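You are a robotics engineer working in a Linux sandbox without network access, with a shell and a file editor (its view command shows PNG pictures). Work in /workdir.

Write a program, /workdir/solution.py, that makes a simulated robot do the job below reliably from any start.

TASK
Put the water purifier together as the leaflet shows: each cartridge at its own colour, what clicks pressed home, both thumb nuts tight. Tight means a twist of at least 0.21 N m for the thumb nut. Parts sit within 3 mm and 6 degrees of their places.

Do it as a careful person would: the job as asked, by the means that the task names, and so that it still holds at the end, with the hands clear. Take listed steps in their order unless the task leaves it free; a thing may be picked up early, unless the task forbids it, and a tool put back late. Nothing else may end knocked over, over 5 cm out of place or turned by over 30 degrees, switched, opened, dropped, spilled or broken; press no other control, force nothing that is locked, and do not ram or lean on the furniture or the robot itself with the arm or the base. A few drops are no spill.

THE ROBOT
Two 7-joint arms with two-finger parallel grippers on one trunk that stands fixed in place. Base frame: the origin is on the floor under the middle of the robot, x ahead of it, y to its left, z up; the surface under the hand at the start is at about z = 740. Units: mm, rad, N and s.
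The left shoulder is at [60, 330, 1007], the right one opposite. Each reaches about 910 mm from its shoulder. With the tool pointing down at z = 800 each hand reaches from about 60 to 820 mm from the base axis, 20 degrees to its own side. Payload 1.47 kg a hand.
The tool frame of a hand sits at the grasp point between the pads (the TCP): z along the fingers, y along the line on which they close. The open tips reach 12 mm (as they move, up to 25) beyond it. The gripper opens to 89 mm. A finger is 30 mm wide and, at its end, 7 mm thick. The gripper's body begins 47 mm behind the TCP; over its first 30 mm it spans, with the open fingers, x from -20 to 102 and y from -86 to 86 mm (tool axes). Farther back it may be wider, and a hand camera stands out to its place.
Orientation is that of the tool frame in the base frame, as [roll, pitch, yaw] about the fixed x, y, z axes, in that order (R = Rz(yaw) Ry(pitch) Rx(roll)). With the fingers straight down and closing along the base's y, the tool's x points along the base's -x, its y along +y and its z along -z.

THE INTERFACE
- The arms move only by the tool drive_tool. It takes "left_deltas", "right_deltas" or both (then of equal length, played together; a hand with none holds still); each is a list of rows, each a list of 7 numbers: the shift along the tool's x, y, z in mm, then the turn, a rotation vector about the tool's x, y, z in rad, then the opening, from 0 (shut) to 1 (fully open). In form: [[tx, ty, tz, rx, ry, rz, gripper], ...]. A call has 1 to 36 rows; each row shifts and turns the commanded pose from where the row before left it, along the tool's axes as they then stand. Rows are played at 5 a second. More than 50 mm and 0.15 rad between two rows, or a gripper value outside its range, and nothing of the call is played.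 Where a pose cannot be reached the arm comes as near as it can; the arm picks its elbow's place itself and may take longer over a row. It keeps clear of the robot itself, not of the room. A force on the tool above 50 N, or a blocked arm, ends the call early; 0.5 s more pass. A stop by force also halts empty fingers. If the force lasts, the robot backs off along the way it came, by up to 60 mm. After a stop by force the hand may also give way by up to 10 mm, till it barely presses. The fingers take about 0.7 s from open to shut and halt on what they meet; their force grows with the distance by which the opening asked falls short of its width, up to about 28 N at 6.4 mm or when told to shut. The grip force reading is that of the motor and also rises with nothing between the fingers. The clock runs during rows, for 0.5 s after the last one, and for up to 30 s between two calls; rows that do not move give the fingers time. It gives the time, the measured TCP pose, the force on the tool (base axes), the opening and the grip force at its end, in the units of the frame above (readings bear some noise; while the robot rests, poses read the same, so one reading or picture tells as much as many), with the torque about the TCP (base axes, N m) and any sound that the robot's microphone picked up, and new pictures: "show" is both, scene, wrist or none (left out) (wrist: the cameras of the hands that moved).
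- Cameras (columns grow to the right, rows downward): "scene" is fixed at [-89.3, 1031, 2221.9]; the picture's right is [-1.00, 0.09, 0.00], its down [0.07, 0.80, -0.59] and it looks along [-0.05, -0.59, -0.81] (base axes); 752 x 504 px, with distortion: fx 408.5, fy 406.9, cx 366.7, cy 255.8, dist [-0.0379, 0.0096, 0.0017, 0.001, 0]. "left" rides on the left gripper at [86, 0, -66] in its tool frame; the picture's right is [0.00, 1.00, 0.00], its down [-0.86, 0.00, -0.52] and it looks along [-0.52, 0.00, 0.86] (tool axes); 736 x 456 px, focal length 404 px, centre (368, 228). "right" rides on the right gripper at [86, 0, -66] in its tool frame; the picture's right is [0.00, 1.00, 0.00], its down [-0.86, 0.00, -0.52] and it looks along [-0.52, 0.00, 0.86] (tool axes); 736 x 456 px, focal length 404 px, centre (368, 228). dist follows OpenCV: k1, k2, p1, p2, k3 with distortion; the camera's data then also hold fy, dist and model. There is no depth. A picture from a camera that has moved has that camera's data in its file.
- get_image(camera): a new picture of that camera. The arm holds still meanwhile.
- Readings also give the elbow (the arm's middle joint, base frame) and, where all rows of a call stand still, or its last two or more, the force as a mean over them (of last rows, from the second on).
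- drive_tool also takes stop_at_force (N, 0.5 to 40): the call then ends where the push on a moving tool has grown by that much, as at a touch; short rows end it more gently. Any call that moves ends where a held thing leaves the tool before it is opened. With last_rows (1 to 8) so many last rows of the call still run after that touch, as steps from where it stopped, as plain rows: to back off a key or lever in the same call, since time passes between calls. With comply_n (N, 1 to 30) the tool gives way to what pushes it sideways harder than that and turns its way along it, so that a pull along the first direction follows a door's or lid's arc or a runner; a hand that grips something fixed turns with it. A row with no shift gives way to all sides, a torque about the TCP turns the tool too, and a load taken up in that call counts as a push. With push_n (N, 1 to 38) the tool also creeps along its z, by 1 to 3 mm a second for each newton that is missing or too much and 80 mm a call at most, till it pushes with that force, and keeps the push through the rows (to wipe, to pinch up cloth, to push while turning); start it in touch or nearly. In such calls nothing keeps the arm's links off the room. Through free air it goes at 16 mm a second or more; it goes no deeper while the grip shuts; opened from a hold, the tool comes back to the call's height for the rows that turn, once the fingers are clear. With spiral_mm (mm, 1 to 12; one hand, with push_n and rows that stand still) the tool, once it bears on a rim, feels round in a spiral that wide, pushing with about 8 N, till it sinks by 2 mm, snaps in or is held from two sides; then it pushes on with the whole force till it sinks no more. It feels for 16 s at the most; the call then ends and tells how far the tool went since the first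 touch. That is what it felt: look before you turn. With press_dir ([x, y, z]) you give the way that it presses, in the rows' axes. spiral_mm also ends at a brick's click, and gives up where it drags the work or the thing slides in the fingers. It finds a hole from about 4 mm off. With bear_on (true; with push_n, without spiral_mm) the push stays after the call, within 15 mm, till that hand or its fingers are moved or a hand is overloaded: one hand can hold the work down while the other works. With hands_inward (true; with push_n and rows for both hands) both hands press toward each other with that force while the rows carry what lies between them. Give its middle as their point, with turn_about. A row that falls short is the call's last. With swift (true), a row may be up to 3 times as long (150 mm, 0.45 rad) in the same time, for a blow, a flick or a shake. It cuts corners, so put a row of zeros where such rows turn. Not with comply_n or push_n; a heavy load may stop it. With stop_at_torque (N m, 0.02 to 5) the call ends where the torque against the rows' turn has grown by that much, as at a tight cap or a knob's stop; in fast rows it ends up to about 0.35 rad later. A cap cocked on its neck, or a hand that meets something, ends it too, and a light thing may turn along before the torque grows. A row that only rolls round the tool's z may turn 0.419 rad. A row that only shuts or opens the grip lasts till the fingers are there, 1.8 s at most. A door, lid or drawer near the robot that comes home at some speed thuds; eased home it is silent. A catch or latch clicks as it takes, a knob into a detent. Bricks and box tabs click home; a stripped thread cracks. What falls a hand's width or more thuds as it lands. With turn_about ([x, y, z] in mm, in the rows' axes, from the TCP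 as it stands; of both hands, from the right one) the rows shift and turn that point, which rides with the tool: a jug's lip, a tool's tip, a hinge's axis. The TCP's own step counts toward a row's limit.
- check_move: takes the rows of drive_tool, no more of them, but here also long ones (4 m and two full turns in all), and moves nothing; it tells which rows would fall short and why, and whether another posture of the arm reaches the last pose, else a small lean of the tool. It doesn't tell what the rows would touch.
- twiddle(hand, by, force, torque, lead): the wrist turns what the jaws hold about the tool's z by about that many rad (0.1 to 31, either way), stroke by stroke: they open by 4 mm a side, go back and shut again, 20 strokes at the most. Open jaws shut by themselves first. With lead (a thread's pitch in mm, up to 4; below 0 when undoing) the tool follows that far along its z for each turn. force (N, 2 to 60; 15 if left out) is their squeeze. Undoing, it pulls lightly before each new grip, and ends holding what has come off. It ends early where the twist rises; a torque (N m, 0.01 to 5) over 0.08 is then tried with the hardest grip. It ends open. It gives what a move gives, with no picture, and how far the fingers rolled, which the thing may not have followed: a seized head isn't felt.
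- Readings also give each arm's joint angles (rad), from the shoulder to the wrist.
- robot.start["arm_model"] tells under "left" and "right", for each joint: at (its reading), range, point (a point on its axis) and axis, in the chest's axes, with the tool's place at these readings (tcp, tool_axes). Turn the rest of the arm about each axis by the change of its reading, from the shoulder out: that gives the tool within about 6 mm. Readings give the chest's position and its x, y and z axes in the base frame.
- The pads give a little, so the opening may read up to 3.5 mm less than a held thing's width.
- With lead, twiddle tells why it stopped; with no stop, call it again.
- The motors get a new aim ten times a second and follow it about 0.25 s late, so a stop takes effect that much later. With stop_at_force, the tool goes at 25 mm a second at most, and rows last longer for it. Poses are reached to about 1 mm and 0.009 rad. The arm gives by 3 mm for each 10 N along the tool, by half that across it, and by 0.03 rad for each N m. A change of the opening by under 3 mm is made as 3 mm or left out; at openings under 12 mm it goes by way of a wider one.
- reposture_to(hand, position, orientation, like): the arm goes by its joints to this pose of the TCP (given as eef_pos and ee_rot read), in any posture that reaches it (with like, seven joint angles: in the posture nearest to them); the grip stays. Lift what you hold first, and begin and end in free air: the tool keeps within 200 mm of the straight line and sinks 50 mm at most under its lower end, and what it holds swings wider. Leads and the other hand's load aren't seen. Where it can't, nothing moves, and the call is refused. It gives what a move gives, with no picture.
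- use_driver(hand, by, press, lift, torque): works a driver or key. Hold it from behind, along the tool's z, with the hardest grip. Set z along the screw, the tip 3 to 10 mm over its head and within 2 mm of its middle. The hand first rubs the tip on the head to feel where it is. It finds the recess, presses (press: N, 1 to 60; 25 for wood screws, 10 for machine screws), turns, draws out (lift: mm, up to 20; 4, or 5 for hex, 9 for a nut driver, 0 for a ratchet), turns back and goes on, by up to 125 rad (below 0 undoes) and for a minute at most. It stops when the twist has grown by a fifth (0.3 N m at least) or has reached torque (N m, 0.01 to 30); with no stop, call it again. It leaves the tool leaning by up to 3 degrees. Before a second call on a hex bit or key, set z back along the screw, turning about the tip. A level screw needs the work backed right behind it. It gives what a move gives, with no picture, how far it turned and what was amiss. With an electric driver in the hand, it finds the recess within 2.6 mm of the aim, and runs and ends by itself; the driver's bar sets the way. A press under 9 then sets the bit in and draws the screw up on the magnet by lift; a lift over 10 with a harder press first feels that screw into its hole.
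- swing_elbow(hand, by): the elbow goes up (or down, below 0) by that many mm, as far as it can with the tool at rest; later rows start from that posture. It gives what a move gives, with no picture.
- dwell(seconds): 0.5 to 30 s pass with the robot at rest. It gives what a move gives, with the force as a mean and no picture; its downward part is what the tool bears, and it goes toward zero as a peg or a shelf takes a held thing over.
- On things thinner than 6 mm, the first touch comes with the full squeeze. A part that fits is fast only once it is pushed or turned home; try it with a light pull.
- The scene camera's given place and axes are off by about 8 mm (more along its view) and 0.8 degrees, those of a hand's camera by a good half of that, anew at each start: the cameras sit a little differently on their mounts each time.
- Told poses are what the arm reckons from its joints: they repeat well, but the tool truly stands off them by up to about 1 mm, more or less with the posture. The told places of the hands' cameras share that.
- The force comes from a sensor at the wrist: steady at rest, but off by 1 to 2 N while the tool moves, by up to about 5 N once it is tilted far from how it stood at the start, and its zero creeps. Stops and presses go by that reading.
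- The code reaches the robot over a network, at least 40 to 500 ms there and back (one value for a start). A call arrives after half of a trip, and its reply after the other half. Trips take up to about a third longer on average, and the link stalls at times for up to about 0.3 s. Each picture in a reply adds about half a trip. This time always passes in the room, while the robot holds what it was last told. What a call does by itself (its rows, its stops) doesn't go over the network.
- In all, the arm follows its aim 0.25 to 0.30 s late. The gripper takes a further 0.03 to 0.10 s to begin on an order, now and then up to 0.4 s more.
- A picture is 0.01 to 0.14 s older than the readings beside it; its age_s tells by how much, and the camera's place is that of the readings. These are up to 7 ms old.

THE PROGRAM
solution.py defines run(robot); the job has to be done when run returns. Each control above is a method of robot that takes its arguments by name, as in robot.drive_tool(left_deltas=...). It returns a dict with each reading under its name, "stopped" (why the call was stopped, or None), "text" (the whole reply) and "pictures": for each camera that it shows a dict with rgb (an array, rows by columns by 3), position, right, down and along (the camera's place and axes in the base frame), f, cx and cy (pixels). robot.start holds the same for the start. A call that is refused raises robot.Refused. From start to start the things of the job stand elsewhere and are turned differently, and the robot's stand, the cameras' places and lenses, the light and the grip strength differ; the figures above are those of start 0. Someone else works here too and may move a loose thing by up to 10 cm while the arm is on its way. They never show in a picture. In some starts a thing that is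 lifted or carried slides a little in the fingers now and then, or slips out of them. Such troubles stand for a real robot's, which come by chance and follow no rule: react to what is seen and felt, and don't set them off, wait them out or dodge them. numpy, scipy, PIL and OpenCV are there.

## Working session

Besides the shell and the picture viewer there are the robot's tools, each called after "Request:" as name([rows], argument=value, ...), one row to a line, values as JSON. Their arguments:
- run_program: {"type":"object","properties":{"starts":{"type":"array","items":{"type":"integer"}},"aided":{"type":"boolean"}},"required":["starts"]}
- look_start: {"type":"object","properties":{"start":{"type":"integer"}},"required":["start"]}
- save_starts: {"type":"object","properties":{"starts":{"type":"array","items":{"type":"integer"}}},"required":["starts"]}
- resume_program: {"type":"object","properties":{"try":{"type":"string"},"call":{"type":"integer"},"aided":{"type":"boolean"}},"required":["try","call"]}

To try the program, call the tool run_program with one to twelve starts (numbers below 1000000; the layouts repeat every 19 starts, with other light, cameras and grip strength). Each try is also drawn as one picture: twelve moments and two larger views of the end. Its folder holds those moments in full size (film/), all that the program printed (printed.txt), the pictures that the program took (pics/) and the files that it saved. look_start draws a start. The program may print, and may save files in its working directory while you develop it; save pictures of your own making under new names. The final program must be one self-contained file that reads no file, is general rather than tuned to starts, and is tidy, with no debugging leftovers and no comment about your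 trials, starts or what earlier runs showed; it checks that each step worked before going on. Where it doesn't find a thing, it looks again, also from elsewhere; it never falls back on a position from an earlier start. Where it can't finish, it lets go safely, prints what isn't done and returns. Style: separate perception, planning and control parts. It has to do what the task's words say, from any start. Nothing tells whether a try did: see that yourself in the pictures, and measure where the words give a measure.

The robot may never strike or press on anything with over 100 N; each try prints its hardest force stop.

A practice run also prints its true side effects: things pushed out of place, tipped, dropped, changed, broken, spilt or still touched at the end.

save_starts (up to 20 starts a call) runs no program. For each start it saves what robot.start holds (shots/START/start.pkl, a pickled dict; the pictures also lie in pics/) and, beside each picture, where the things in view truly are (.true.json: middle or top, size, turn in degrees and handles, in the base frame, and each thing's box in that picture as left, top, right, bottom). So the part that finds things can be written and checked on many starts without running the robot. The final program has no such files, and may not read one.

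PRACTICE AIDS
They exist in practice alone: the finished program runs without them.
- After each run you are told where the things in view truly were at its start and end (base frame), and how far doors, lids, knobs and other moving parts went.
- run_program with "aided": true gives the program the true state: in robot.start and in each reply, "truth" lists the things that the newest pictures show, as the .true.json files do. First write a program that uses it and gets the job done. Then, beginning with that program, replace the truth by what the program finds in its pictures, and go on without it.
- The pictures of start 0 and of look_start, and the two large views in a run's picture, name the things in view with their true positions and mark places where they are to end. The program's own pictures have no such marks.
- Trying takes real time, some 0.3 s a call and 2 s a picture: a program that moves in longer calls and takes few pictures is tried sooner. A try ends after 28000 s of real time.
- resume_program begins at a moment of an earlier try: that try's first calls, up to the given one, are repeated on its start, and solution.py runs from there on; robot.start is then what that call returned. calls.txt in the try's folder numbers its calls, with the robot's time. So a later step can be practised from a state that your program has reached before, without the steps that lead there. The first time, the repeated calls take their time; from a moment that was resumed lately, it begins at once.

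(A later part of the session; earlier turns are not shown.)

```bash
cd /workdir && cat src/d_scene.py
```

```text
FREE = (8, 8, 8, 0.3, 0.3, 0.5)
LEVEL = (8, 8, 8, 0.004, 0.004, 0.5)
RESTING = (8, 8, 0.3, 0.004, 0.004, 0.5)
SURE, CLEAR, PLAIN = 0.5, 0.75, 0.85
CELL, AREA_CORNER, AREA_CELLS = 4.0, np.array([200.0, -800.0]), (225, 400)


def moved(kind, first, second):
    """How far the farthest point of a part goes between two poses."""
    points = kind.skin if kind.turns else kind.skin * EZ
    return norm(place(first, points) - place(second, points), axis=1).max()


def rests_of(kind, up):
    """The axes of a part that may point up; of a round part's sides, the one nearest `up`."""
    if not kind.turns:
        return np.array([rest if rest[2] else unit(up * [1, 1, 0] + 1e-9 * EX) for rest in kind.rests])
    return np.vstack([kind.rests, -kind.rests[kind.rests[:, 2] == 0]])


def lies_flat(kind, pose):
    return (rests_of(kind, pose[2, :3]) @ pose[2, :3]).max() > 0.99


def shown(maps, points, weights=1.0):
    """The mean of each view's map (value, weight) over groups of points (n, k, 3)."""
    weights = np.broadcast_to(weights, points.shape[:2])
    total, weight = 0, 0.4 * weights.sum(1) + 1e-6
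    for view, values in maps.items():
        pixels, inside = view.project(points)
        value = np.einsum("nkc,nk->nc", view.read(values, pixels), inside * weights)
        total, weight = total + value[:, 0], weight + value[:, 1]
    return total / weight


def hole_evidence(bar):
    """How far the holes bear out a guess at the bar: only they tell where it is lengthwise."""
    return Guess(BAR_HOLES, bar.pose, bar.views, bar.others, FREE).weigh().evidence


def hole_shifts(bar):
    """The likeliest shifts of a guess at the bar that put its holes on round spots."""
    along, top, apart = np.arange(-300.0, 301), 6.0 * (bar.pose[2, 2] > 0), int(POST_YS[0] - POST_YS[1])
    points = place(bar.pose, along[:, None, None] * EY + np.vstack([top * EZ, ring(8, top, count=8)]))
    spots = np.zeros(len(along))
    for view in bar.views:
        pixels, inside = view.project(points)
        colours = view.read(view.image, pixels).astype(float)
        spots += inside.all(1) * norm(colours[:, 1:] - colours[:, :1], axis=2).min(1)
    merit = gaussian_filter1d(spots[:-apart] + spots[apart:], 2)
    peaks = np.flatnonzero(merit == maximum_filter1d(merit, 13))
    return along[peaks[np.argsort(-merit[peaks])[:3]]] + apart / 2


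class Part:
    """A piece of the kit: where it is (None if lost) and the views that show it there."""

    def __init__(self, kind):
        self.kind, self.pose, self.views, self.agreement = kind, None, [], 0.0
        self.slot, self.last_pose, self.misses = None, None, 0

    def lose(self):
        if self.pose is not None:
            self.last_pose = self.pose
        if self.slot is not None:
            self.slot.part, self.slot.tight = None, False
        self.pose, self.views, self.slot = None, [], None

    def take(self, guess):
        self.pose, self.views, self.agreement = guess.pose, guess.views, guess.agreement

    @property
    def centre(self):
        return place(self.pose, self.kind.shape.centre)


class Scene:
    """All that is known of the things on the table."""

    def __init__(self):
        self.eyes = {side: Eye() for side in SIDES}
        self.chance = np.random.default_rng(1)
        self.base, self.board, self.base_doubtful = Part(BASE), None, False
        self.socket_paints, self.stands, self.surveyed = [], {}, False
        self.parts = [Part(kind) for kind in (*CARTRIDGES.values(), KNOB, BAR, GRID, LINK,
                                              LINK, SPOUT, NUT, NUT)]
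        self.seen, self.bare = np.zeros((2, *AREA_CELLS))
        self.furniture = np.zeros(AREA_CELLS)

    def bodies(self, *but):
        return [(part.kind.shape, part.pose) for part in (self.base, *self.parts)
                if part.pose is not None and part not in but]

    def home_for(self, part, slot):
        """The pose at home in a slot that is nearest to how the part is turned now."""
        home = self.base.pose @ slot.home
        if part.kind is BAR and part.pose[2, 2] < 0:
            home = home @ turned(frame(), np.pi * EY, BAR.middle)
        upright = turn(shortest_turn(part.pose[:3, 2], home[:3, 2])) @ part.pose[:3, :3]
        angle, turns = heading(frame(rotation=home[:3, :3].T @ upright)), part.kind.turns
        if turns:
            angle = np.round(angle * turns / (2 * np.pi)) * 2 * np.pi / turns
        return home @ spin(angle * EZ)

    def ground(self, points):
        """The height of the board or the table under points."""
        local = place(inverse(self.board), points)
        on_board = (abs(local[..., :2]) < BOARD_SHAPE.corners.max(0)[:2]).all(-1)
        return self.board[2, 3] - np.where(on_board, 0, BOARD_THICKNESS)

    # ---- The base, which also serves to calibrate the cameras

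    def find_base(self, view):
        """Looks for four discs of different colours in a row. Tells whether it found them."""
        level = TABLE_TOP + BOARD_THICKNESS
        discs = []
        for paint in CARTRIDGE_PAINTS:
            _, _, stats, middles = cv2.connectedComponentsWithStats(np.uint8(view.paints == paint))
            spots = view.at_height(middles[1:], level + PLATE_TOP)
            depth = place(inverse(view.pose), spots)[:, 2]
            areas = stats[1:, cv2.CC_STAT_AREA] * (depth / view.focal) ** 2
            discs += [(paint, spot) for spot, area in zip(spots, areas) if 120 < area < 700]
        best = None
        for (_, first), (_, last) in itertools.permutations(discs, 2):
            if abs(norm(first - last) - (SOCKET_YS[0] - SOCKET_YS[-1])) > 15:
                continue
            along = unit(first - last)
            pose = frame((first + last) / 2 - PLATE_TOP * EZ, np.c_[np.cross(along, EZ), along, EZ])
            sockets = [place(pose, np.array([0, y, PLATE_TOP])) for y in SOCKET_YS]
            paints = [next((p for p, spot in discs if norm(spot - s) < 9), None) for s in sockets]
            if set(paints) == set(CARTRIDGE_PAINTS):
                guess = Guess(BASE.shape, pose, [view], [], (20, 20, 8, 0.01, 0.01, 0.1))
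                adjust([guess], (10, 7, 5, 4, 3, 2))
                guess.weigh()
                if guess.agreement > 0.6 and (best is None or guess.agreement > best.agreement):
                    best, self.socket_paints = guess, paints
        if best is not None:
            self.base.pose = best.pose
        return best is not None

    def calibrate(self, views):
        """Fits the base and the cameras' mounts and whites to views from many sides."""
        eyes = list({view.eye: None for view in views})
        level = frame([*self.base.pose[:2, 3], TABLE_TOP + BOARD_THICKNESS], turn(heading(self.base.pose) * EZ))
        guess = Guess(BASE.shape, level, views, [], (20, 20, 0.5, 0.0005, 0.0005, 0.1))
        adjust([guess], (16, 16, 12, 10, 7, 5, 4), eyes=eyes)
        adjust([guess], (3, 2.5, 2, 2), views, eyes)
        self.base.pose = guess.pose
        top = place(guess.pose, box((-30, 30), (-60, 0, 60), [BLOCK_TOP]))
        for eye in eyes:
            own = [view for view in views if view.eye is eye]
            eye.white = np.median(np.vstack([view.read(view.image, view.project(top)[0])[view.project(top)[1]]
                                             for view in own]), 0)
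            for view in own:
                view.paints = classify(view.image, eye.white)
        return guess.weigh().agreement > 0.7

    def find_board(self, views):
        guess = Guess(BOARD_SHAPE, self.base.pose, views, self.bodies(), (60, 60, 0.01, 1e-4, 1e-4, 0.2))
        adjust([guess], (60, 40, 20, 10, 5, 3))
        self.board = guess.pose

    # ---- Furniture: whatever large thing covers the table beside the board

    def map_furniture(self, views):
        """Maps what covers the table. Next to the board, rounded corners are taken as square."""
        cells = AREA_CORNER + CELL * np.moveaxis(np.indices(AREA_CELLS), 0, -1)
        points = np.dstack([cells, np.full(AREA_CELLS, self.board[2, 3] - BOARD_THICKNESS)])
        on_board = self.ground(points) > points[..., 2] + 1
        for view in views:
            pixels, inside = view.project(points)
            inside &= ~view.read(view.cover([(BOARD_SHAPE, self.board), *self.bodies()], 3), pixels)
            table = cv2.erode(np.uint8(view.paints == TABLE), np.ones((3, 3), np.uint8))
            self.seen += inside
            self.bare += inside & (view.read(table, pixels) > 0)
        nearest = distance_transform_edt((self.seen == 0) | on_board, return_distances=False, return_indices=True)
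        covered = np.uint8((self.bare <= 0.3 * self.seen)[tuple(nearest)] & ~on_board)
        covered = cv2.morphologyEx(covered, cv2.MORPH_CLOSE, np.ones((5, 5), np.uint8))
        covered = cv2.morphologyEx(covered, cv2.MORPH_OPEN, np.ones((17, 17), np.uint8))
        beside = covered & cv2.dilate(np.uint8(on_board), np.ones((51, 51), np.uint8))
        for column, row, columns, rows, _ in cv2.connectedComponentsWithStats(beside)[2][1:]:
            piece = np.s_[row:row + rows, column:column + columns]
            if beside[piece].mean() > 0.6:
                covered[piece] |= ~on_board[piece]
        self.furniture = CELL * (cv2.distanceTransform(covered, cv2.DIST_L2, 5)
                                 - cv2.distanceTransform(1 - covered, cv2.DIST_L2, 5)).clip(-99, 99)

    def into_furniture(self, points):
        """How far points stand within the furniture's outline; below zero beside it."""
        index = (points[..., :2] - AREA_CORNER) / CELL
        return map_coordinates(self.furniture, np.moveaxis(index, -1, 0), order=1, mode="nearest")

    # ---- Close looks at things whose place is roughly known

    def track(self, part, view, slack, jolts=(), axes=np.eye(3)):
        """The part fitted to one view. Unless that is clear, it is tried from nudged and
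        from jolted poses too. Of two fits that are as good, the nearer one is taken."""
        others, best, most = self.bodies(part), None, -np.inf
        nudges = np.c_[2 * STAR, 0 * STAR]
        for jolt, reach, enough in [(np.zeros(6), 7, 1), *[(nudge, 5, 0.9) for nudge in nudges],
                                    *[(jolt, 14, CLEAR + 0.05) for jolt in (np.zeros(6), *jolts)]]:
            if best is not None and best.agreement > enough:
                break
            guess = Guess(part.kind.shape, part.pose, [view], others, slack, axes, lenient=True)
            guess.pose = shifted(turned(part.pose, axes @ jolt[3:], part.centre), axes @ jolt[:3])
            adjust([guess], [r for r in (14, 10, 7, 5, 3.5, 3, 2.5) if r <= reach])
            guess.weigh()
            merit = guess.evidence - 0.03 * guess.due * min(moved(part.kind, part.pose, guess.pose), 4)
            if merit > most:
                best, most = guess, merit
        return best

    def confirm(self, part, view):
        """Refines where a part lies, or finds it nearby. Tells whether it still lay there."""
        guess, before = self.track(part, view, (2, 2, 0.6, 0.02, 0.02, 0.05)), part.pose
        belied = part.kind is BAR and not self.on_studs(guess.pose) and hole_evidence(guess) < -5
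        if self.convincing(part.kind, guess) and moved(part.kind, before, guess.pose) < 5 and not belied:
            rival = guess if part.kind is BAR else self._best_of_kin(part.kind, guess)
            mistaken = rival.agreement > guess.agreement + 0.08 and rival.evidence > guess.evidence
            part.take(rival if mistaken else guess)
            return not mistaken
        self.find(part, [view], part.centre, least=PLAIN)
        return False

    def track_held(self, part, view):
        """Refines how a part sits between the fingers. Tells whether it could be made out."""
        jolts = [np.array([x, 0, z, 0, angle, 0]) for x, z, angle in
                 ((0, 7, 0), (0, -7, 0), (7, 0, 0), (-7, 0, 0), (0, 0, 0.2), (0, 0, -0.2),
                  (0, 14, 0), (0, 0, 0.4), (0, 0, -0.4))]
        guess = self.track(part, view, (2, 0.6, 1.5, 0.02, 0.06, 0.02), jolts, view.tool[:3, :3])
        if self.recognised(part.kind, guess):
            part.take(guess)
            return True
        return False

    def track_base(self, view):
        """Refines the base's pose, and that of all that is fitted to it."""
        jolts = [np.array([x, y, 0, 0, 0, 0]) for x in (-8, 8) for y in (-8, 8)]
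        guess = self.track(self.base, view, (2, 2, 0.5, 0.002, 0.002, 0.01), jolts)
        if guess.agreement > SURE:
            self.move_base(guess.pose)
        return guess.agreement > SURE or guess.due < 150

    def move_base(self, pose):
        for part in self.parts:
            if part.slot is not None:
                part.pose = pose @ inverse(self.base.pose) @ part.pose
        self.base.pose = pose

    def refind_base(self, views):
        """Searches the views for a base that has been pushed. Tells whether it is found."""
        fitted = [part for part in self.parts if part.slot is not None]
        others, pose = self.bodies(self.base, *fitted), self.base.pose
        maps = {view: np.dstack([SUITS[WHITE, view.paints], np.ones(view.paints.shape, np.float32)])
                * ~view.cover(others, 1)[..., None] for view in views}
        inner = box(np.linspace(-112, 39, 7), np.linspace(-149, 149, 13), [PLATE_TOP])
        outer = np.vstack([box((-126, 53), np.linspace(-150, 150, 13), [0]),
                           box(np.linspace(-115, 42, 7), (-163, 163), [0])])
        poses = pose[None]
        for spread_mm in (50, 20, 10, 5, 3, 1.5):
            jolt = self.chance.normal(0, spread_mm, (600, 3))
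            poses = poses[np.arange(600) % len(poses)] @ frame(jolt * (1, 1, 0), turn(jolt * EZ / 250))
            poses = poses[np.argsort(shown(maps, place(poses, outer)) - shown(maps, place(poses, inner)))[:15]]
        for candidate in poses[:5]:
            self.move_base(candidate)
            guess = Guess(BASE.shape, candidate, views, self.bodies(self.base), (20, 20, 0.5, 0.002, 0.002, 0.2))
            adjust([guess], (14, 10, 7, 5, 3, 2))
            if guess.weigh().agreement > 0.65:
                self.move_base(guess.pose)
                return True
        self.move_base(pose)
        return False

    def audit(self, views, *but):
        """Searches anew for the parts, unless they are fast, whose places the views show to be empty."""
        for part in self.parts:
            fast = part.slot is not None and (part.slot.clicks or part.slot.tight)
            if part.pose is not None and part not in but and part.kind.paint != SHINY and not fast:
                guess = Guess(part.kind.shape, part.pose, views, self.bodies(part), FREE)
                suits = self.suits(part.kind, guess)
                if len(suits) > 24 and suits.mean() < (0.4 if guess.weigh().agreement < 0.3 else 0.2):
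                    self.find(part, views, part.centre)

    # ---- Loose parts

    def find(self, part, views, near=None, within=160, least=SURE, hints=()):
        """Searches the views for a part, anywhere or near a point. Tells whether it is found."""
        kind, others, best = part.kind, self.bodies(part), None
        part.lose()
        hints = [*hints] + [part.last_pose] * (part.last_pose is not None)
        if not views:
            return False
        proposals = [self._propose(kind, views, others, near, within, on_base)
                     for on_base in (False, True)[:1 + self.surveyed]]
        for pose in itertools.chain(hints, *proposals):
            guess = self._best_of_kin(kind, self.refine(kind, pose, views, others))
            lone, flat = len(guess.views) < 2 <= len(views), lies_flat(kind, guess.pose)
            if kind is BAR and self.on_studs(guess.pose) and self.convincing(kind, guess):
                best = guess
                break
            if kind is BAR and (len(guess.views) < 2 or hole_evidence(guess) < 20):
                continue
            if not flat and (lone or (kind is BAR and guess.agreement < PLAIN)):
                continue
            if self.convincing(kind, guess, least) and self.possible(kind, guess.pose, others):
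                best = guess if best is None or guess.evidence > best.evidence else best
                if guess.agreement > CLEAR and not lone:
                    break
        if best is not None:
            part.take(best)
        return best is not None

    def find_missing(self, views):
        """Searches for all parts that are not known: the clear cases first, the doubtful twice."""
        missing = [part for part in self.parts if part.pose is None]
        for part in missing:
            self.find(part, views, least=SURE if part.kind in CARTRIDGES.values() else 0.7)
        for part in missing + missing:
            if part.pose is None or part.agreement < CLEAR:
                self.find(part, views)
        for part in missing:
            self.note_stand(part)
        self.surveyed = True

    def note_stand(self, part):
        """Notes the holder in which the spout stands, or the blocks on which the bar lies."""
        shape = {SPOUT: SPOUT_HOLDER, BAR: BAR_BLOCKS}.get(part.kind)
        if shape and part.pose is not None and abs(part.pose[2, 2]) > 0.95 and shape not in self.stands:
            level = frame(part.pose[:3, 3], turn(heading(part.pose) * EZ))
            level[2, 3] = self.ground(level[:3, 3]) if part.kind is SPOUT else part.centre[2] - 3
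            self.stands[shape] = level

    def convincing(self, kind, guess, least=SURE):
        """Whether edges and paint bear a guess out. Gloss may hide the paint of a clear one."""
        if kind.paint == SHINY and guess.agreement > max(least, PLAIN):
            return True
        glossy = kind.paint == SHINY or guess.agreement > CLEAR
        return guess.agreement > least and self.suits(kind, guess).mean() > (0.25 if glossy else 0.5)

    def recognised(self, kind, guess):
        """Whether a part is made out where it has just been held or put."""
        return guess.agreement > 0.65 or self.convincing(kind, guess, 0.4)

    def on_studs(self, pose):
        """Whether the bar, at a pose, has the studs in its holes."""
        holes = place(inverse(self.base.pose) @ pose, box([0], POST_YS, [3]))
        return (norm(abs(holes) - (0, POST_YS[0], POST_TOP + 3), axis=1) < 6).all()

    def possible(self, kind, pose, others):
        """Whether a part could stay in a pose: it has to lie flat on the ground or bear on
        something, and must not stand within anything."""
        probes, points, back = place(pose, kind.probes), place(pose, kind.shape.points), inverse(pose)
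        sunk = self.sinking(kind, pose)
        within, borne = np.zeros(len(probes), bool), self.into_furniture(points).max() > -5
        for shape, at in [*others, *self.stands.items()]:
            if norm(place(at, shape.centre) - place(pose, kind.shape.centre)) < shape.radius + kind.shape.radius + 4:
                stars = place(inverse(at), probes)[:, None] + 1.5 * STAR
                within |= np.any([solid.contains(stars) for solid in shape.solids], 0).all(1)
                borne |= shape.distance(place(inverse(at), points)).min() < 3.5
                borne |= kind.shape.distance(place(back @ at, shape.corners)).min() < 3.5
        borne |= kind.shape.distance(place(back @ self.board, BOARD_SHAPE.points)).min() < 4
        borne |= lies_flat(kind, pose) and sunk > (-18 if kind is BAR else -3)
        return borne and sunk < 4 and within.mean() < 0.15

    def _best_of_kin(self, kind, guess):
        """Tries the poses in which a part would look much the same."""
        if guess.agreement < 0.22 or kind in (SPOUT, BASE) or (kind is BAR and self.on_studs(guess.pose)):
            return guess
        if kind is BAR:
            changes = [frame(shift * EY) for shift in hole_shifts(guess)]
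        elif kind in (LINK, NUT, KNOB):
            axis = EY if kind is LINK else unit(np.cross(guess.pose[2, :3], EZ) + 1e-9 * EX)
            changes = [turned(frame(), k * np.pi / 2 * axis, kind.middle) for k in (1, 2, 3)]
        else:
            changes = [turned(frame(), np.pi * EX, kind.middle)]
        rivals = [guess]
        for pose in guess.pose @ np.array(changes):
            rise = self.sinking(kind, pose) - self.sinking(kind, guess.pose) if kind in (NUT, KNOB) else 0
            rivals.append(self.refine(kind, shifted(pose, rise * EZ), guess.views, guess.others))
        odds = np.array([1 + 0.15 * (r.pose[2, 2] > 0.7) - 0.3 * (not self.possible(kind, r.pose, r.others))
                         for r in rivals])
        agreement = odds * [rival.agreement for rival in rivals]
        evidence = odds * [rival.evidence for rival in rivals]
        best = rivals[np.where(agreement > agreement.max() - 0.15, evidence, -np.inf).argmax()]
        return self._best_of_kin(kind, best) if best.evidence > 1.02 * abs(guess.evidence) else best

    def sinking(self, kind, pose):
        """How deep a part's lowest corner lies under the ground; below zero if it floats."""
        corners = place(pose, kind.shape.corners)
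        return (self.ground(corners) - corners[:, 2]).max()

    def refine(self, kind, pose, views, others, reaches=(8, 6, 4, 3, 2.5, 2)):
        """Fits a pose freely, then as lying flat if that suits the pictures as well."""
        views = [view for view in views if view.project(place(pose, kind.probes))[1].mean() > 0.3]
        free = Guess(kind.shape, pose, views, others, FREE)
        adjust([free], reaches)
        free.weigh()
        up = free.pose[2, :3]
        rests = rests_of(kind, up)
        rest = free.pose[:3, :3] @ rests[(rests @ up).argmax()]
        level = turned(free.pose, shortest_turn(rest, EZ), free.centre)
        raised = kind is BAR and self.sinking(kind, level) < -6
        level = shifted(level, EZ * self.sinking(kind, level) * (not raised))
        far = norm(place(level, kind.probes) - place(free.pose, kind.probes), axis=1).max() > 7
        possible = self.possible(kind, free.pose, others)
        if far and (free.agreement < 0.3 or (free.agreement > CLEAR and possible)):
            return free
        flat = Guess(kind.shape, level, views, others, LEVEL if raised else RESTING)
        adjust([flat], reaches if far else (4, 2.5, 2))
        flat.weigh()
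        margin = 0 if far else 0.2 if kind is BAR else 0.06
        return free if possible and free.agreement > flat.agreement + margin else flat

    @staticmethod
    def suits(kind, guess):
        """How well the pixels within a guess suit the part's paint."""
        points, values = place(guess.pose, kind.probes), [np.zeros(3)]
        for view in guess.views:
            pixels, open_to_view = view.project(points)
            for shape, pose in [*guess.others, (view.fingers, view.tool)]:
                open_to_view &= ~shape.hides(pose, points, view.pose[:3, 3], 0.0)
            values.append(SUITS[kind.paint, view.read(view.paints, pixels[open_to_view])])
        return np.concatenate(values)

    def _propose(self, kind, views, others, near, within, on_base):
        """Yields rough poses at which a part fills a patch of its paint in all views."""
        explained = [body for body in others if not (on_base and body[0] is BASE.shape)]
        headroom = STUD_TOP if on_base else 20
        seed_maps, crowd_maps, maps, seeds = {}, {}, {}, [np.zeros((0, 3))]
        for view in views:
            free = ~view.cover(explained, 2)
            known = np.where(view.cover(others, 1), np.float32(0.2), np.float32(1))
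            suits = patch = SUITS[kind.paint, view.paints] * free
            if kind is SPOUT:
                patch = np.float32(view.paints == SLATE) * free
                suits = np.maximum(suits, glitter(view.image) * ~view.cover(explained, 5))
            seed_maps[view], crowd_maps[view], maps[view] = (
                np.dstack([cv2.GaussianBlur(m, (0, 0), 1.2), np.maximum(known, m)])
                for m in (patch, np.maximum(patch, 1 - known), suits))
            spots = np.argwhere(seed_maps[view][..., 0] > 0.45)[:, ::-1]
            if len(spots):
                spots = spots[self.chance.integers(len(spots), size=min(30000, 4 * len(spots)))]
                spots = view.at_height(spots, TABLE_TOP + 5 + (headroom + 35) * self.chance.random(len(spots)))
                index = (spots[:, :2] - AREA_CORNER) / CELL
                spots = spots[((index > 0) & (index < AREA_CELLS)).all(1) & (self.into_furniture(spots) < 0)]
                if near is not None:
                    spots = spots[norm(spots[:, :2] - near[:2], axis=1) < within]
                seeds.append(spots[:2500])
        seeds = np.vstack(seeds)
        worth = shown(seed_maps, seeds[:, None] + 4 * STAR)
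        seeds, worth = seeds[worth > 0.2], worth[worth > 0.2]
        worth *= 1 - 0.7 * shown(crowd_maps, seeds[:, None] + ring(min(kind.shape.radius + 10, 40), 0, count=10))
        worth *= (1 - 0.015 * (seeds[:, 2] - self.ground(seeds) - 2 * kind.shape.half[2] - headroom + 20)).clip(0.5, 1)
        for _ in range(16):
            seeds, worth = seeds[worth > 0.15], worth[worth > 0.15]
            if not len(seeds):
                return
            top = seeds[worth.argmax()]
            close = norm(seeds - top, axis=1) < np.clip(0.6 * kind.shape.radius, 15, 50)
            facing = {view: m for view, m in maps.items() if view.project(top, -2 * kind.shape.radius)[1]}
            value, pose = self._evolve(kind, seeds[close & (worth > 0.6 * worth.max())], facing, headroom)
            covers = {view: np.dstack([view.cover([(kind.shape, pose)], 3), np.ones_like(m[..., 0])])
                      for view, m in facing.items()}
            worth[close | (shown(covers, seeds[:, None]) > 0.35)] = 0
            if value > 0.15 and self.into_furniture(place(pose, kind.probes)).mean() < 0:
                yield pose

    def _evolve(self, kind, seeds, maps, headroom):
        """The best pose that a random search finds round the seeds, with its merit."""
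        chance, count = self.chance, 900
        ups = np.array([shortest_turn(rest, EZ) for rest in rests_of(kind, EX)])
        rotations = turn(chance.uniform(0, 7, (count, 1)) * EZ) @ turn(ups[chance.integers(len(ups), size=count)])
        flat = chance.random(count) < 0.6
        rotations[~flat] = turn(chance.normal(0, 0.3, ((~flat).sum(), 3))) @ rotations[~flat]
        inner = kind.probes[chance.integers(len(kind.probes), size=count)]
        inner = (kind.middle + 7 * EZ if kind is SPOUT else inner * 0.7 + kind.middle * 0.3) - kind.shape.centre
        centres = seeds[chance.integers(len(seeds), size=count)] - (rotations @ inner[..., None])[..., 0]
        hull = kind.shape.corners[::max(1, len(kind.shape.corners) // 40)]
        for spread_mm in (6, 5, 4, 3, 2, 1.5, 1, 0):
            poses = frame(centres - rotations @ kind.shape.centre, rotations)
            corners = place(poses, hull)
            sunk = (self.ground(corners) - corners[..., 2]).max(1)
            rise = (sunk - np.where(flat, 0, sunk.clip(-headroom, 2)))[:, None] * EZ
            poses, centres = shifted(poses, rise), centres + rise
            level = np.exp(-(poses[:, 2, :3] @ kind.shell_normals.T / 0.4) ** 2)
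            values = (shown(maps, place(poses, kind.probes)) + 0.02 * flat
                      - 0.4 * shown(maps, place(poses, kind.shell), level))
            order = np.argsort(-values)
            if not spread_mm:
                return values[order[0]], poses[order[0]]
            pick = np.repeat(np.r_[order[flat[order]][:int(3 * spread_mm)],
                                   order[~flat[order]][:int(3 * spread_mm)]], 10)
            flat, jolt = flat[pick], chance.normal(0, spread_mm, (len(pick), 6))
            jolt[::10], jolt[flat, 3:5] = 0, 0
            centres = centres[pick] + 0.7 * jolt[:, :3]
            rotations = turn(jolt[:, 3:] / kind.shape.radius) @ rotations[pick]
```

```bash
cd /workdir && cat src/b_kit.py src/c_sight.py
```

```text
# ======================================================================================
# The kit's shapes. A part's frame has its origin under its foot, and z up as it is fitted.
# ======================================================================================

BOARD, TABLE, WHITE, GREY, BLACK, SLATE, YELLOW, GREEN, BLUE, RED, TEAL, SHINY = range(12)
CARTRIDGE_PAINTS = {YELLOW: "yellow", GREEN: "green", BLUE: "blue", RED: "red"}
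TABLE_TOP = 740.0
BOARD_THICKNESS = 9.0

SOCKET_YS = (90.0, 30.0, -30.0, -90.0)
LINK_YS = (60.0, -60.0)
POST_YS = (140.0, -140.0)
STEM_XY, TRAY_XY, SPOUT_XY = (-80.0, 90.0), (-80.0, -45.0), (-80.0, -120.0)
PLATE_TOP, BLOCK_TOP, POST_TOP, STUD_TOP = 12.0, 30.0, 122.5, 147.0
SOCKET_DEPTH = 14.0


def around(centre, half):
    return centre - half, centre + half


def rounded_box(x, y, z, edge):
    """A box with its upper edges taken off."""
    inset = np.array([edge, -edge])
    return np.vstack([box(x, y, (z[0], z[1] - edge)), box(x + inset, y + inset, [z[1]])])


def base_shape():
    sockets = [lathe([(23.6, 10), (23.6, 36)], (0, y), 16) for y in SOCKET_YS]
    solids = [Solid(rounded_box((-117.6, 44.6), (-154.5, 154.5), (2, PLATE_TOP), 2), WHITE, "outline"),
              Solid(box((-36, 36), (-124, 124), (PLATE_TOP, BLOCK_TOP)), hollows=sockets),
              Solid(lathe([(18, PLATE_TOP), (18, 18)], STEM_XY), SLATE, "outline"),
              Solid(lathe([(3.8, 18), (3.8, 27.5)], STEM_XY, 16), shows="none")]
    marks = []
    for (x, y), (dx, dy), wall, top in ((TRAY_XY, (27.6, 38.6), 3.2, 19), (SPOUT_XY, (9.5, 12.6), 5.3, 26)):
        solids.append(Solid(box(around(x, dx + wall), around(y, dy + wall), (PLATE_TOP, top)),
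                            hollows=[box(around(x, dx), around(y, dy), (10, top + 5))]))
        marks.append((rectangle(around(x, dx), around(y, dy), top), EZ))
    for y in POST_YS:
        solids += [Solid(lathe([(8, PLATE_TOP), (8, POST_TOP)], (0, y), 16), shows="flanks"),
                   Solid(lathe([(3.9, POST_TOP), (3.9, STUD_TOP - 0.4)], (0, y), 16), shows="outline")]
    for y in SOCKET_YS:
        marks += [(ring(23.6, BLOCK_TOP, (0, y)), EZ), (ring(11.9, PLATE_TOP + 0.2, (0, y), 24), EZ),
                  (box([-36], around(y, 18), (13.7, 29))[[0, 1, 3, 2]], -EX)]
    return Shape(solids, marks, spacing=5.0)


def cartridge_shape(paint):
    body = lathe([(19.5, 0), (23, 3.5), (23.1, 31), (23.1, 80), (23, 88), (21, 90)])
    nipple = lathe([(4.9, 90), (4.9, 99.3), (3.4, 100.8)], count=16)
    shape = Shape([Solid(body, paint, "outline"), Solid(nipple, SHINY, "outline")],
                  faint=[(ring(19.5, 0), -EZ), (ring(23.1, 31), ring(1, 0)),
                         (ring(23, 88), ring(0.92, 0.38)), (ring(21, 90), EZ)])
    glossy_foot = (shape.points[:, 2] < 31) & ~shape.faint
    shape.paint[glossy_foot] = SHINY
    return shape


def link_shape():
    return Shape([Solid(rounded_box((-11.8, 11.8), (-42.7, 42.7), (0, 20), 1.5), SLATE, "outline")],
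                 [(ring(5.3, 0, (0, y), 16), -EZ) for y in (30, -30)],
                 [(box((-5, 5), [s * 42.2], [19.5]), unit(s * EY + 0.2 * EZ)) for s in (1, -1)])


def bar_shape(outlined=True):
    x, y, faces = (-12.93, 12.93), (-153.9, 153.9), ((0, -EZ), (6, EZ))
    return Shape([Solid(box(x, y, (0, 6)), SHINY, "none")],
                 [(rectangle(x, y, z), up) for z, up in faces if outlined]
                 + [(ring(4.7, z, (0, post), 16), up) for post in POST_YS for z, up in faces], spacing=5.0)


def nut_shape():
    return Shape([Solid(lathe([(14.9, 3.8), (14.9, 14.9)], count=10), BLACK, "outline"),
                  Solid(lathe([(9.3, 0), (9.3, 3.8)], count=20), BLACK, "outline")],
                 [(ring(4, 14.9, count=16), EZ), (ring(4, 0, count=16), -EZ)], spacing=2.0)


def knob_shape():
    return Shape([Solid(lathe([(15.7, 0), (15.7, 19.6), (13.3, 22)]), TEAL, "outline")],
                 [(ring(4.2, 0, count=16), -EZ)])


def grid_shape():
    ribs = [(rectangle((-22.7, 22.7), around(7.72 * k, 1.85), 20.5), EZ) for k in range(-4, 5)]
    return Shape([Solid(box((-26.4, 26.4), (-37.4, 37.4), (0, 18.3)), SLATE)], ribs)


def spout_shape():
    top, reach, first, second = 101.0, 71.0, 19.5, 15.0
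    arc = np.linspace(0, np.pi / 2, 5)
    line = [(0, 40, 0),
            *[(first * (1 - np.cos(a)), top - first * (1 - np.sin(a)), a) for a in arc],
            *[(reach - second * (1 - np.sin(a)), top - second * (1 - np.cos(a)), a + np.pi / 2) for a in arc],
            (reach, 77, np.pi)]
    rings = [place(frame((0, y, z), turn(-a * EX)), ring(4.9, 0, count=16)) for y, z, a in line]
    shape = Shape([Solid(box((-9, 9), (-11.9, 11.9), (0, 40)), SLATE),
                   *[Solid(np.vstack(pair), SHINY, "flanks") for pair in zip(rings, rings[1:])]])
    shape.faint |= shape.points[:, 2] < SOCKET_DEPTH
    return shape


def finger_tip(width):
    """How far the fingers reach beyond the grasp point at an opening."""
    return -30.04 + np.sqrt(55.0 ** 2 - (width / 2 - 8.95) ** 2)


def finger_boxes(width):
    """Pad, back and knuckle of both fingers, as ranges along the tool's axes."""
    half, tip = width / 2, finger_tip(width)
    one = [(15.5, (half, half + 7), (tip - 40, tip)),
           (8.5, (half + 7, half + 14.5), (tip - 48, tip - 7)),
           (14, (half + 2, half + 16), (-50, tip - 40))]
    return [((-x, x), np.multiply(y, sign), z) for x, y, z in one for sign in (1, -1)]


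class Kind:
    """A sort of part. `rests` lists the axes of its frame that point up when it lies still,
    the usual one first. `turns` is how many turns about its z leave it the same (0: any)."""

    def __init__(self, name, shape, paint, rests, turns):
        self.name, self.shape, self.paint, self.turns = name, shape, paint, turns
        self.rests = unit(np.array(rests, float))
        chance = np.random.default_rng(0)
        cloud = chance.uniform(shape.corners.min(0), shape.corners.max(0), (20000, 3))
        depth = np.min([s.distance(cloud) for s in shape.solids if s.paint in (paint, SLATE)], 0)
        self.probes = spread(cloud[depth < -1.2], 48)
        self.middle = shape.solids[0].centre
        self.skin = spread(np.vstack([shape.corners, shape.points]), 70)
        cloud = chance.uniform(shape.corners.min(0) - 10, shape.corners.max(0) + 10, (20000, 3))
        self.shell = spread(cloud[abs(shape.distance(cloud) - 8) < 1], 40)
        slope = [shape.distance(self.shell + axis) - shape.distance(self.shell - axis) for axis in np.eye(3)]
        self.shell_normals = unit(np.transpose(slope))


def spread(points, count):
    """A choice of points that lie far apart."""
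    chosen, distance = [], np.full(len(points), np.inf)
    for _ in range(count):
        chosen.append(points[distance.argmax()])
        distance = np.minimum(distance, norm(points - chosen[-1], axis=1))
    return np.array(chosen)


BASE = Kind("base", base_shape(), WHITE, [EZ], 1)
CARTRIDGES = {paint: Kind(name + " cartridge", cartridge_shape(paint), paint, [EZ, EX], 0)
              for paint, name in CARTRIDGE_PAINTS.items()}
LINK = Kind("link", link_shape(), SLATE, [EZ, -EZ, EX, EY], 2)
BAR = Kind("bar", bar_shape(), SHINY, [EZ], 2)
NUT = Kind("thumb nut", nut_shape(), BLACK, [EZ, -EZ, EX], 0)
KNOB = Kind("knob", knob_shape(), TEAL, [EZ, -EZ, EX], 0)
GRID = Kind("grid", grid_shape(), SLATE, [EZ, -EZ, EX], 2)
SPOUT = Kind("spout", spout_shape(), SHINY, [(0, -0.055, 1), (0, -0.76, 0.65), (1, -0.03, -0.05), (-1, -0.03, -0.05)], 1)

BOARD_SHAPE = Shape([Solid(box((-170, 170), (-410, 410), (-BOARD_THICKNESS, 0)), BOARD, "outline")],
                    spacing=12.0)
SPOUT_HOLDER = Shape([Solid(box((-14.5, 14.5), (-17.5, 17.5), (0, SOCKET_DEPTH)), shows="none",
                            hollows=[box((-9.5, 9.5), (-12.5, 12.5), (-2, 20))])])
BAR_HOLES = bar_shape(outlined=False)
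BAR_BLOCKS = Shape([Solid(box((-18, 18), around(y, 7), (-12, 0)), shows="none") for y in (-75, 75)])


class Slot:
    """A place on the base for a part. The part meets its rim `lead` mm above home and is
    pushed in with `force`. Some slots guide their part in, some click, some have a thread.
    A part that is seen within `leeway` mm of home can be nowhere else."""

    def __init__(self, kind, position, lead, force, guides=False, clicks=False, thread=0.0, leeway=2.5):
        self.kind, self.home, self.lead, self.force = kind, frame(position), lead, force
        self.guides, self.clicks, self.thread, self.leeway = guides, clicks, thread, leeway
        self.part, self.tight = None, False


def leaflet(socket_paints):
    """The steps of the leaflet in their order, each a list of slots."""
    return [[Slot(CARTRIDGES[paint], (0, y, PLATE_TOP), 18, 30, guides=True, clicks=True)
             for paint, y in zip(socket_paints, SOCKET_YS)],
            [Slot(LINK, (0, y, 102), 11, 30, clicks=True) for y in LINK_YS],
            [Slot(BAR, (0, 0, POST_TOP), STUD_TOP - POST_TOP, 6, leeway=7)],
            [Slot(NUT, (0, y, 128), STUD_TOP - 128, 4, thread=7, leeway=4) for y in POST_YS],
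            [Slot(KNOB, (*STEM_XY, 18), 12, 30, guides=True, clicks=True),
             Slot(GRID, (*TRAY_XY, PLATE_TOP), 7, 20)],
            [Slot(SPOUT, (*SPOUT_XY, PLATE_TOP), 14, 30, clicks=True)]]


# ======================================================================================
# Perception
# ======================================================================================

# Typical log(red / green) and log(blue / green) of each paint, with the base as white.
TINTS = [(WHITE, 0.0, 0.0), (BOARD, 0.17, -0.2), (BOARD, 0.25, -0.35), (TABLE, -0.08, -0.085),
         (SLATE, -0.06, 0.09), (YELLOW, 0.17, -0.85), (GREEN, -0.4, -0.35), (BLUE, -0.35, 0.35),
         (RED, 0.7, -0.1), (TEAL, -0.55, -0.02)]
TINT_GRID = np.stack(np.meshgrid(*[np.arange(-200, 200) / 100] * 2, indexing="ij"), -1)
TINT_TABLE = np.array([t[0] for t in TINTS], np.uint8)[
    np.argmin([norm(TINT_GRID - t[1:], axis=2) for t in TINTS], 0)]

# How well a pixel's class (column) suits a surface's paint (row), given shade and gloss.
SUITS = np.eye(12, dtype=np.float32)
SUITS[WHITE, [GREY, BLACK]] = 0.8, 0.4
SUITS[BLACK, [GREY, SLATE]] = 0.5, 0.2
SUITS[SLATE, [GREY, BLACK]] = 0.6, 0.7
SUITS[SHINY, WHITE:] = 1


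def classify(image, white):
    """The paint that each pixel shows."""
    level = np.log((cv2.GaussianBlur(image.astype(np.float32), (0, 0), 0.8) + 3) / np.float32(white + 3))
    index = ((level[..., ::2] - level[..., 1:2]) * 100 + 200.5).clip(0, 399).astype(int)
    paints, light = TINT_TABLE[index[..., 0], index[..., 1]], level[..., 1]
    paints[(paints == WHITE) & (light < -0.45)] = GREY
    paints[(paints == GREY) & (light < -0.85)] = BLACK
    paints[(paints <= SLATE) & (light < np.where(paints == BOARD, -1.9, -1.4))] = BLACK
    return paints


def glitter(image):
    """From 0 to 1: how restless the brightness is round each pixel, as on polished metal."""
    level = np.log(image[..., 1].astype(np.float32) + 10)
    detail = abs(level - cv2.GaussianBlur(level, (0, 0), 3))
    return (cv2.GaussianBlur(detail, (0, 0), 2) * 15 - 0.2).clip(0, 1)


class Eye:
    """What is learnt about a hand's camera: how it sits on its mount, and its white."""

    def __init__(self):
        self.mount = np.zeros(6)
        self.white = np.array([190.0, 190.0, 190.0])
        self.tools = []

    def steady(self, camera, tool):
        """The tool's pose as it follows from the camera's, which bears less noise."""
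        self.tools.append(inverse(camera) @ tool)
        tools = np.array(self.tools)
        return camera @ frame(tools[:, :3, 3].mean(0), Rotation.from_matrix(tools[:, :3, :3]).mean().as_matrix())


class View:
    """One picture of a hand's camera, with the hand's pose and opening."""

    def __init__(self, picture, eye, tool, width):
        self.image = cv2.GaussianBlur(np.ascontiguousarray(picture["rgb"], np.uint8), (0, 0), 0.6)
        axes = np.stack([picture["right"], picture["down"], picture["along"]], 1)
        self.told = frame(picture["position"], Rotation.from_matrix(axes).as_matrix())
        self.eye, self.tool, self.width = eye, eye.steady(self.told, tool), width
        self.focal, self.middle = picture["f"], np.array([picture["cx"], picture["cy"]], float)
        self.size = np.array(self.image.shape[1::-1])
        self.drift = np.zeros(6)
        self.fingers = Shape([Solid(box(*b), shows="none") for b in finger_boxes(width)])
        self.paints = classify(self.image, eye.white)

    @property
    def pose(self):
        offset = self.eye.mount + self.drift
        return self.told @ frame(offset[:3], turn(offset[3:]))

    def project(self, points, margin=0):
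        """Pixels of points, and which of them lie in the picture."""
        pose = self.pose
        x, y, z = (pose[:3, :3].T @ (points - pose[:3, 3]).reshape(-1, 3).T).reshape(3, *points.shape[:-1])
        scale = self.focal / np.maximum(z, 1)
        x, y = self.middle[0] + x * scale, self.middle[1] + y * scale
        right, bottom = self.size - 1 - margin
        return np.stack([x, y], -1), (z > 15) & (x >= margin) & (x <= right) & (y >= margin) & (y <= bottom)

    def at_height(self, pixels, z):
        """Where the rays through pixels meet a level."""
        pose = self.pose
        rays = np.c_[(pixels - self.middle) / self.focal, np.ones(len(pixels))] @ pose[:3, :3].T
        return pose[:3, 3] + rays * ((z - pose[2, 3]) / np.minimum(rays[:, 2], -1e-3))[:, None]

    def cover(self, bodies, margin):
        """Which pixels are taken up by the fingers or by shapes at given poses."""
        mask = np.zeros(self.image.shape[:2], np.uint8)
        back = inverse(self.pose)
        for shape, pose in [*bodies, (self.fingers, self.tool)]:
            for solid in shape.solids:
                corners = place(pose, solid.corners)
                corners = corners[place(back, corners)[:, 2] > 10]
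                if len(corners) > 2:
                    outline = cv2.convexHull(np.rint(self.project(corners)[0]).astype(np.int32))
                    cv2.fillConvexPoly(mask, outline, 1)
        return cv2.dilate(mask, np.ones((2 * margin + 1,) * 2, np.uint8)) > 0

    def read(self, picture, pixels):
        x, y = ((pixels[..., k] + 0.5).clip(0, self.size[k] - 1).astype(np.int32) for k in (0, 1))
        return picture.reshape(-1, *picture.shape[2:]).take(y * self.size[0] + x, 0)


class Match:
    """The edges of a shape at a pose, matched with those of a picture within `reach` px.
    An outline must border on the right paint; a lenient match takes any strong edge too."""

    def __init__(self, view, shape, pose, others, reach, lenient=False):
        camera = view.pose
        eye = camera[:3, 3]
        sight = place(inverse(pose), eye) - shape.points
        front1, front2 = (sight * shape.normals1).sum(1), (sight * shape.normals2).sum(1)
        outline = (front1 > 0) != (front2 > 0)
        crease = shape.crease & (np.minimum(front1, front2) > 0.12 * norm(sight, axis=1))
        pixels, inside = view.project(place(pose, shape.points), 4)
        index = np.flatnonzero((outline | crease) & inside)
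        points = place(pose, shape.points[index])
        outward = unit(shape.normals1 + shape.normals2)[index] @ pose[:3, :3].T
        clear = ~shape.hides(pose, points + 0.4 * outward, eye, -0.1)
        for other, at in [*others, (view.fingers, view.tool)]:
            clear &= ~other.hides(at, points + 3 * unit(eye - points), eye, 1.0)
        index, self.points, outward = index[clear], points[clear], outward[clear]
        self.index, self.pixels, self.outline = index, pixels[index], outline[index]

        local = place(inverse(camera), self.points)
        plane = np.cross(local, shape.tangents[index] @ (camera[:3, :3].T @ pose[:3, :3]).T)
        plane *= np.where((plane * (outward @ camera[:3, :3])).sum(1) < 0, -1, 1)[:, None]
        plane /= norm(plane[:, :2], axis=1, keepdims=True) + 1e-9
        self.normals = plane[:, :2]
        self.slopes = plane @ camera[:3, :3].T * view.focal / local[:, 2:]
        slant = norm(np.cross(unit(self.points - eye), shape.tangents[index] @ pose[:3, :3].T), axis=1)
        self.length = shape.length[index] * slant * view.focal / local[:, 2]
        self.paint, self.faint = shape.paint[index], shape.faint[index]
        self.tolerance = (0.6 * view.focal / local[:, 2]).clip(1.3, 2.5)
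        self.offsets, self.trust = self._search(view, reach, lenient)

    def _search(self, view, reach, lenient):
        if not len(self.points):
            return np.zeros(0), np.zeros(0)
        step = 0.5 if reach < 5 else 1.0
        lag, count = int(1 / step), int(reach / step)
        along = np.arange(-count - 4 * lag, count + 4 * lag + 1) * step
        line = (self.pixels[:, None] + along[:, None] * self.normals[:, None]).astype(np.float32)
        aside = (self.normals[:, None, ::-1] * [1, -1]).astype(np.float32)
        profile = sum(cv2.remap(view.image, line + k * aside, None, cv2.INTER_LINEAR,
                                borderMode=cv2.BORDER_REPLICATE).astype(np.float32)
                      for k in (-1, 0, 1)) / 3
        worn = SUITS[self.paint[:, None], view.read(view.paints, line)].cumsum(1) / (3 * lag)
        spots = np.arange(4 * lag, len(along) - 4 * lag)
        steep = [norm(profile[:, spots + k + 1] - profile[:, spots + k - 1], axis=2) / (2 * step)
                 for k in (-1, 0, 1)]
        inner = worn[:, spots - lag] - worn[:, spots - 4 * lag]
        outer = worn[:, spots + 4 * lag - 1] - worn[:, spots + lag - 1]
        fitting = np.where(self.outline[:, None], inner - outer, np.minimum(inner, outer))
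        least = np.select([self.paint < 0, self.paint == SHINY], [1.0, 0.6], 0.03)[:, None]
        fitting = np.maximum(fitting.clip(least, 1), lenient * (steep[1] / 25 - 0.3).clip(0, 0.7))
        trust = fitting * (steep[1] / 8).clip(0, 1) * (steep[1] >= np.maximum(steep[0], steep[2]))
        merit = trust * steep[1] ** 0.3 * np.exp(-(along[spots] / reach) ** 2)
        best = np.arange(len(line)), merit.argmax(1)
        before, peak, after = (s[best] for s in steep)
        nudge = 0.5 * (before - after) / np.minimum(before - 2 * peak + after, -1e-3)
        return along[spots][best[1]] + step * nudge.clip(-0.5, 0.5), trust[best]

    def agreement(self):
        """Length of the edges that are found in place, and of all that should show (px)."""
        found = (abs(self.offsets) < self.tolerance) * (self.trust * 2).clip(0, 1)
        return np.array([found, np.where(self.faint, found, 1)]) @ self.length


class Guess:
    """A shape's pose to be adjusted to views, with how far it may stray along given axes."""

    def __init__(self, shape, pose, views, others, slack, axes=np.eye(3), lenient=False):
        self.shape, self.pose, self.views, self.others = shape, pose.copy(), views, others
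        self.anchor, self.lenient = pose.copy(), lenient
        self.stiffness = np.kron(np.eye(2), axes.T) / np.array(slack, float)[:, None]

    @property
    def centre(self):
        return place(self.pose, self.shape.centre)

    def strayed(self):
        return np.r_[self.centre - place(self.anchor, self.shape.centre),
                     turn_vector(self.pose[:3, :3] @ self.anchor[:3, :3].T)]

    def matches(self, reach):
        return [Match(view, self.shape, self.pose, self.others, reach, self.lenient) for view in self.views]

    def weigh(self):
        """Notes the share of its edges that are found, and the evidence that they give."""
        found, due = sum((m.agreement() for m in self.matches(3)), np.zeros(2))
        self.agreement, self.evidence, self.due = found / (due + 10), found - 0.7 * (due - found), due
        return self


DRIFT_SLACK = np.array([0.4, 0.4, 0.4, 0.002, 0.002, 0.002])
MOUNT_SLACK = np.array([3, 3, 6, 0.012, 0.012, 0.012])


def adjust(guesses, reaches, drifting=(), eyes=()):
    """Moves the guesses onto the edges in their views (robust Gauss-Newton). The drift of
    the views in `drifting` and the mounts of `eyes` are estimated along with them."""
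    column = {item: slice(6 * k, 6 * k + 6) for k, item in enumerate([*guesses, *drifting, *eyes])}
    size = 6 * len(column)
    for reach in reaches:
        prior, pull = np.zeros((size, size)), np.zeros(size)
        for item, where in column.items():
            if item in guesses:
                stiffness, strayed = item.stiffness, item.strayed()
            elif item in eyes:
                stiffness, strayed = np.diag(1 / MOUNT_SLACK), item.mount
            else:
                stiffness, strayed = np.diag(1 / DRIFT_SLACK), item.drift
            prior[where, where] = stiffness.T @ stiffness
            pull[where] = -prior[where, where] @ strayed
        rows, offsets, weights = [np.zeros((0, size))], [[]], [[]]
        for guess in guesses:
            for view, match in zip(guess.views, guess.matches(reach)):
                block, camera = np.zeros((len(match.points), size)), view.pose
                block[:, column[guess]] = np.c_[match.slopes,
                                                np.cross(match.points - guess.centre, match.slopes)]
                lever = np.cross(match.points - camera[:3, 3], match.slopes)
                for item in (view, view.eye):
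                    if item in column:
                        block[:, column[item]] = -np.c_[match.slopes @ camera[:3, :3],
                                                        lever @ camera[:3, :3]]
                rows.append(block)
                offsets.append(match.offsets)
                weights.append(match.trust * np.minimum(match.length, 8) / 6)
        rows, offsets, weights = np.vstack(rows), np.concatenate(offsets), np.concatenate(weights)
        change = np.zeros(size)
        for scale in np.array([0.6, 0.4, 0.25, 0.2, 0.2]) * reach:
            weighted = rows.T * (weights / (1 + ((offsets - rows @ change) / scale) ** 2))
            change = np.linalg.solve(weighted @ rows + prior, weighted @ offsets + pull)
        for item, where in column.items():
            if item in guesses:
                item.pose = shifted(turned(item.pose, change[where][3:], item.centre), change[where][:3])
            elif item in eyes:
                item.mount = item.mount + change[where]
            else:
                item.drift = item.drift + change[where]
```

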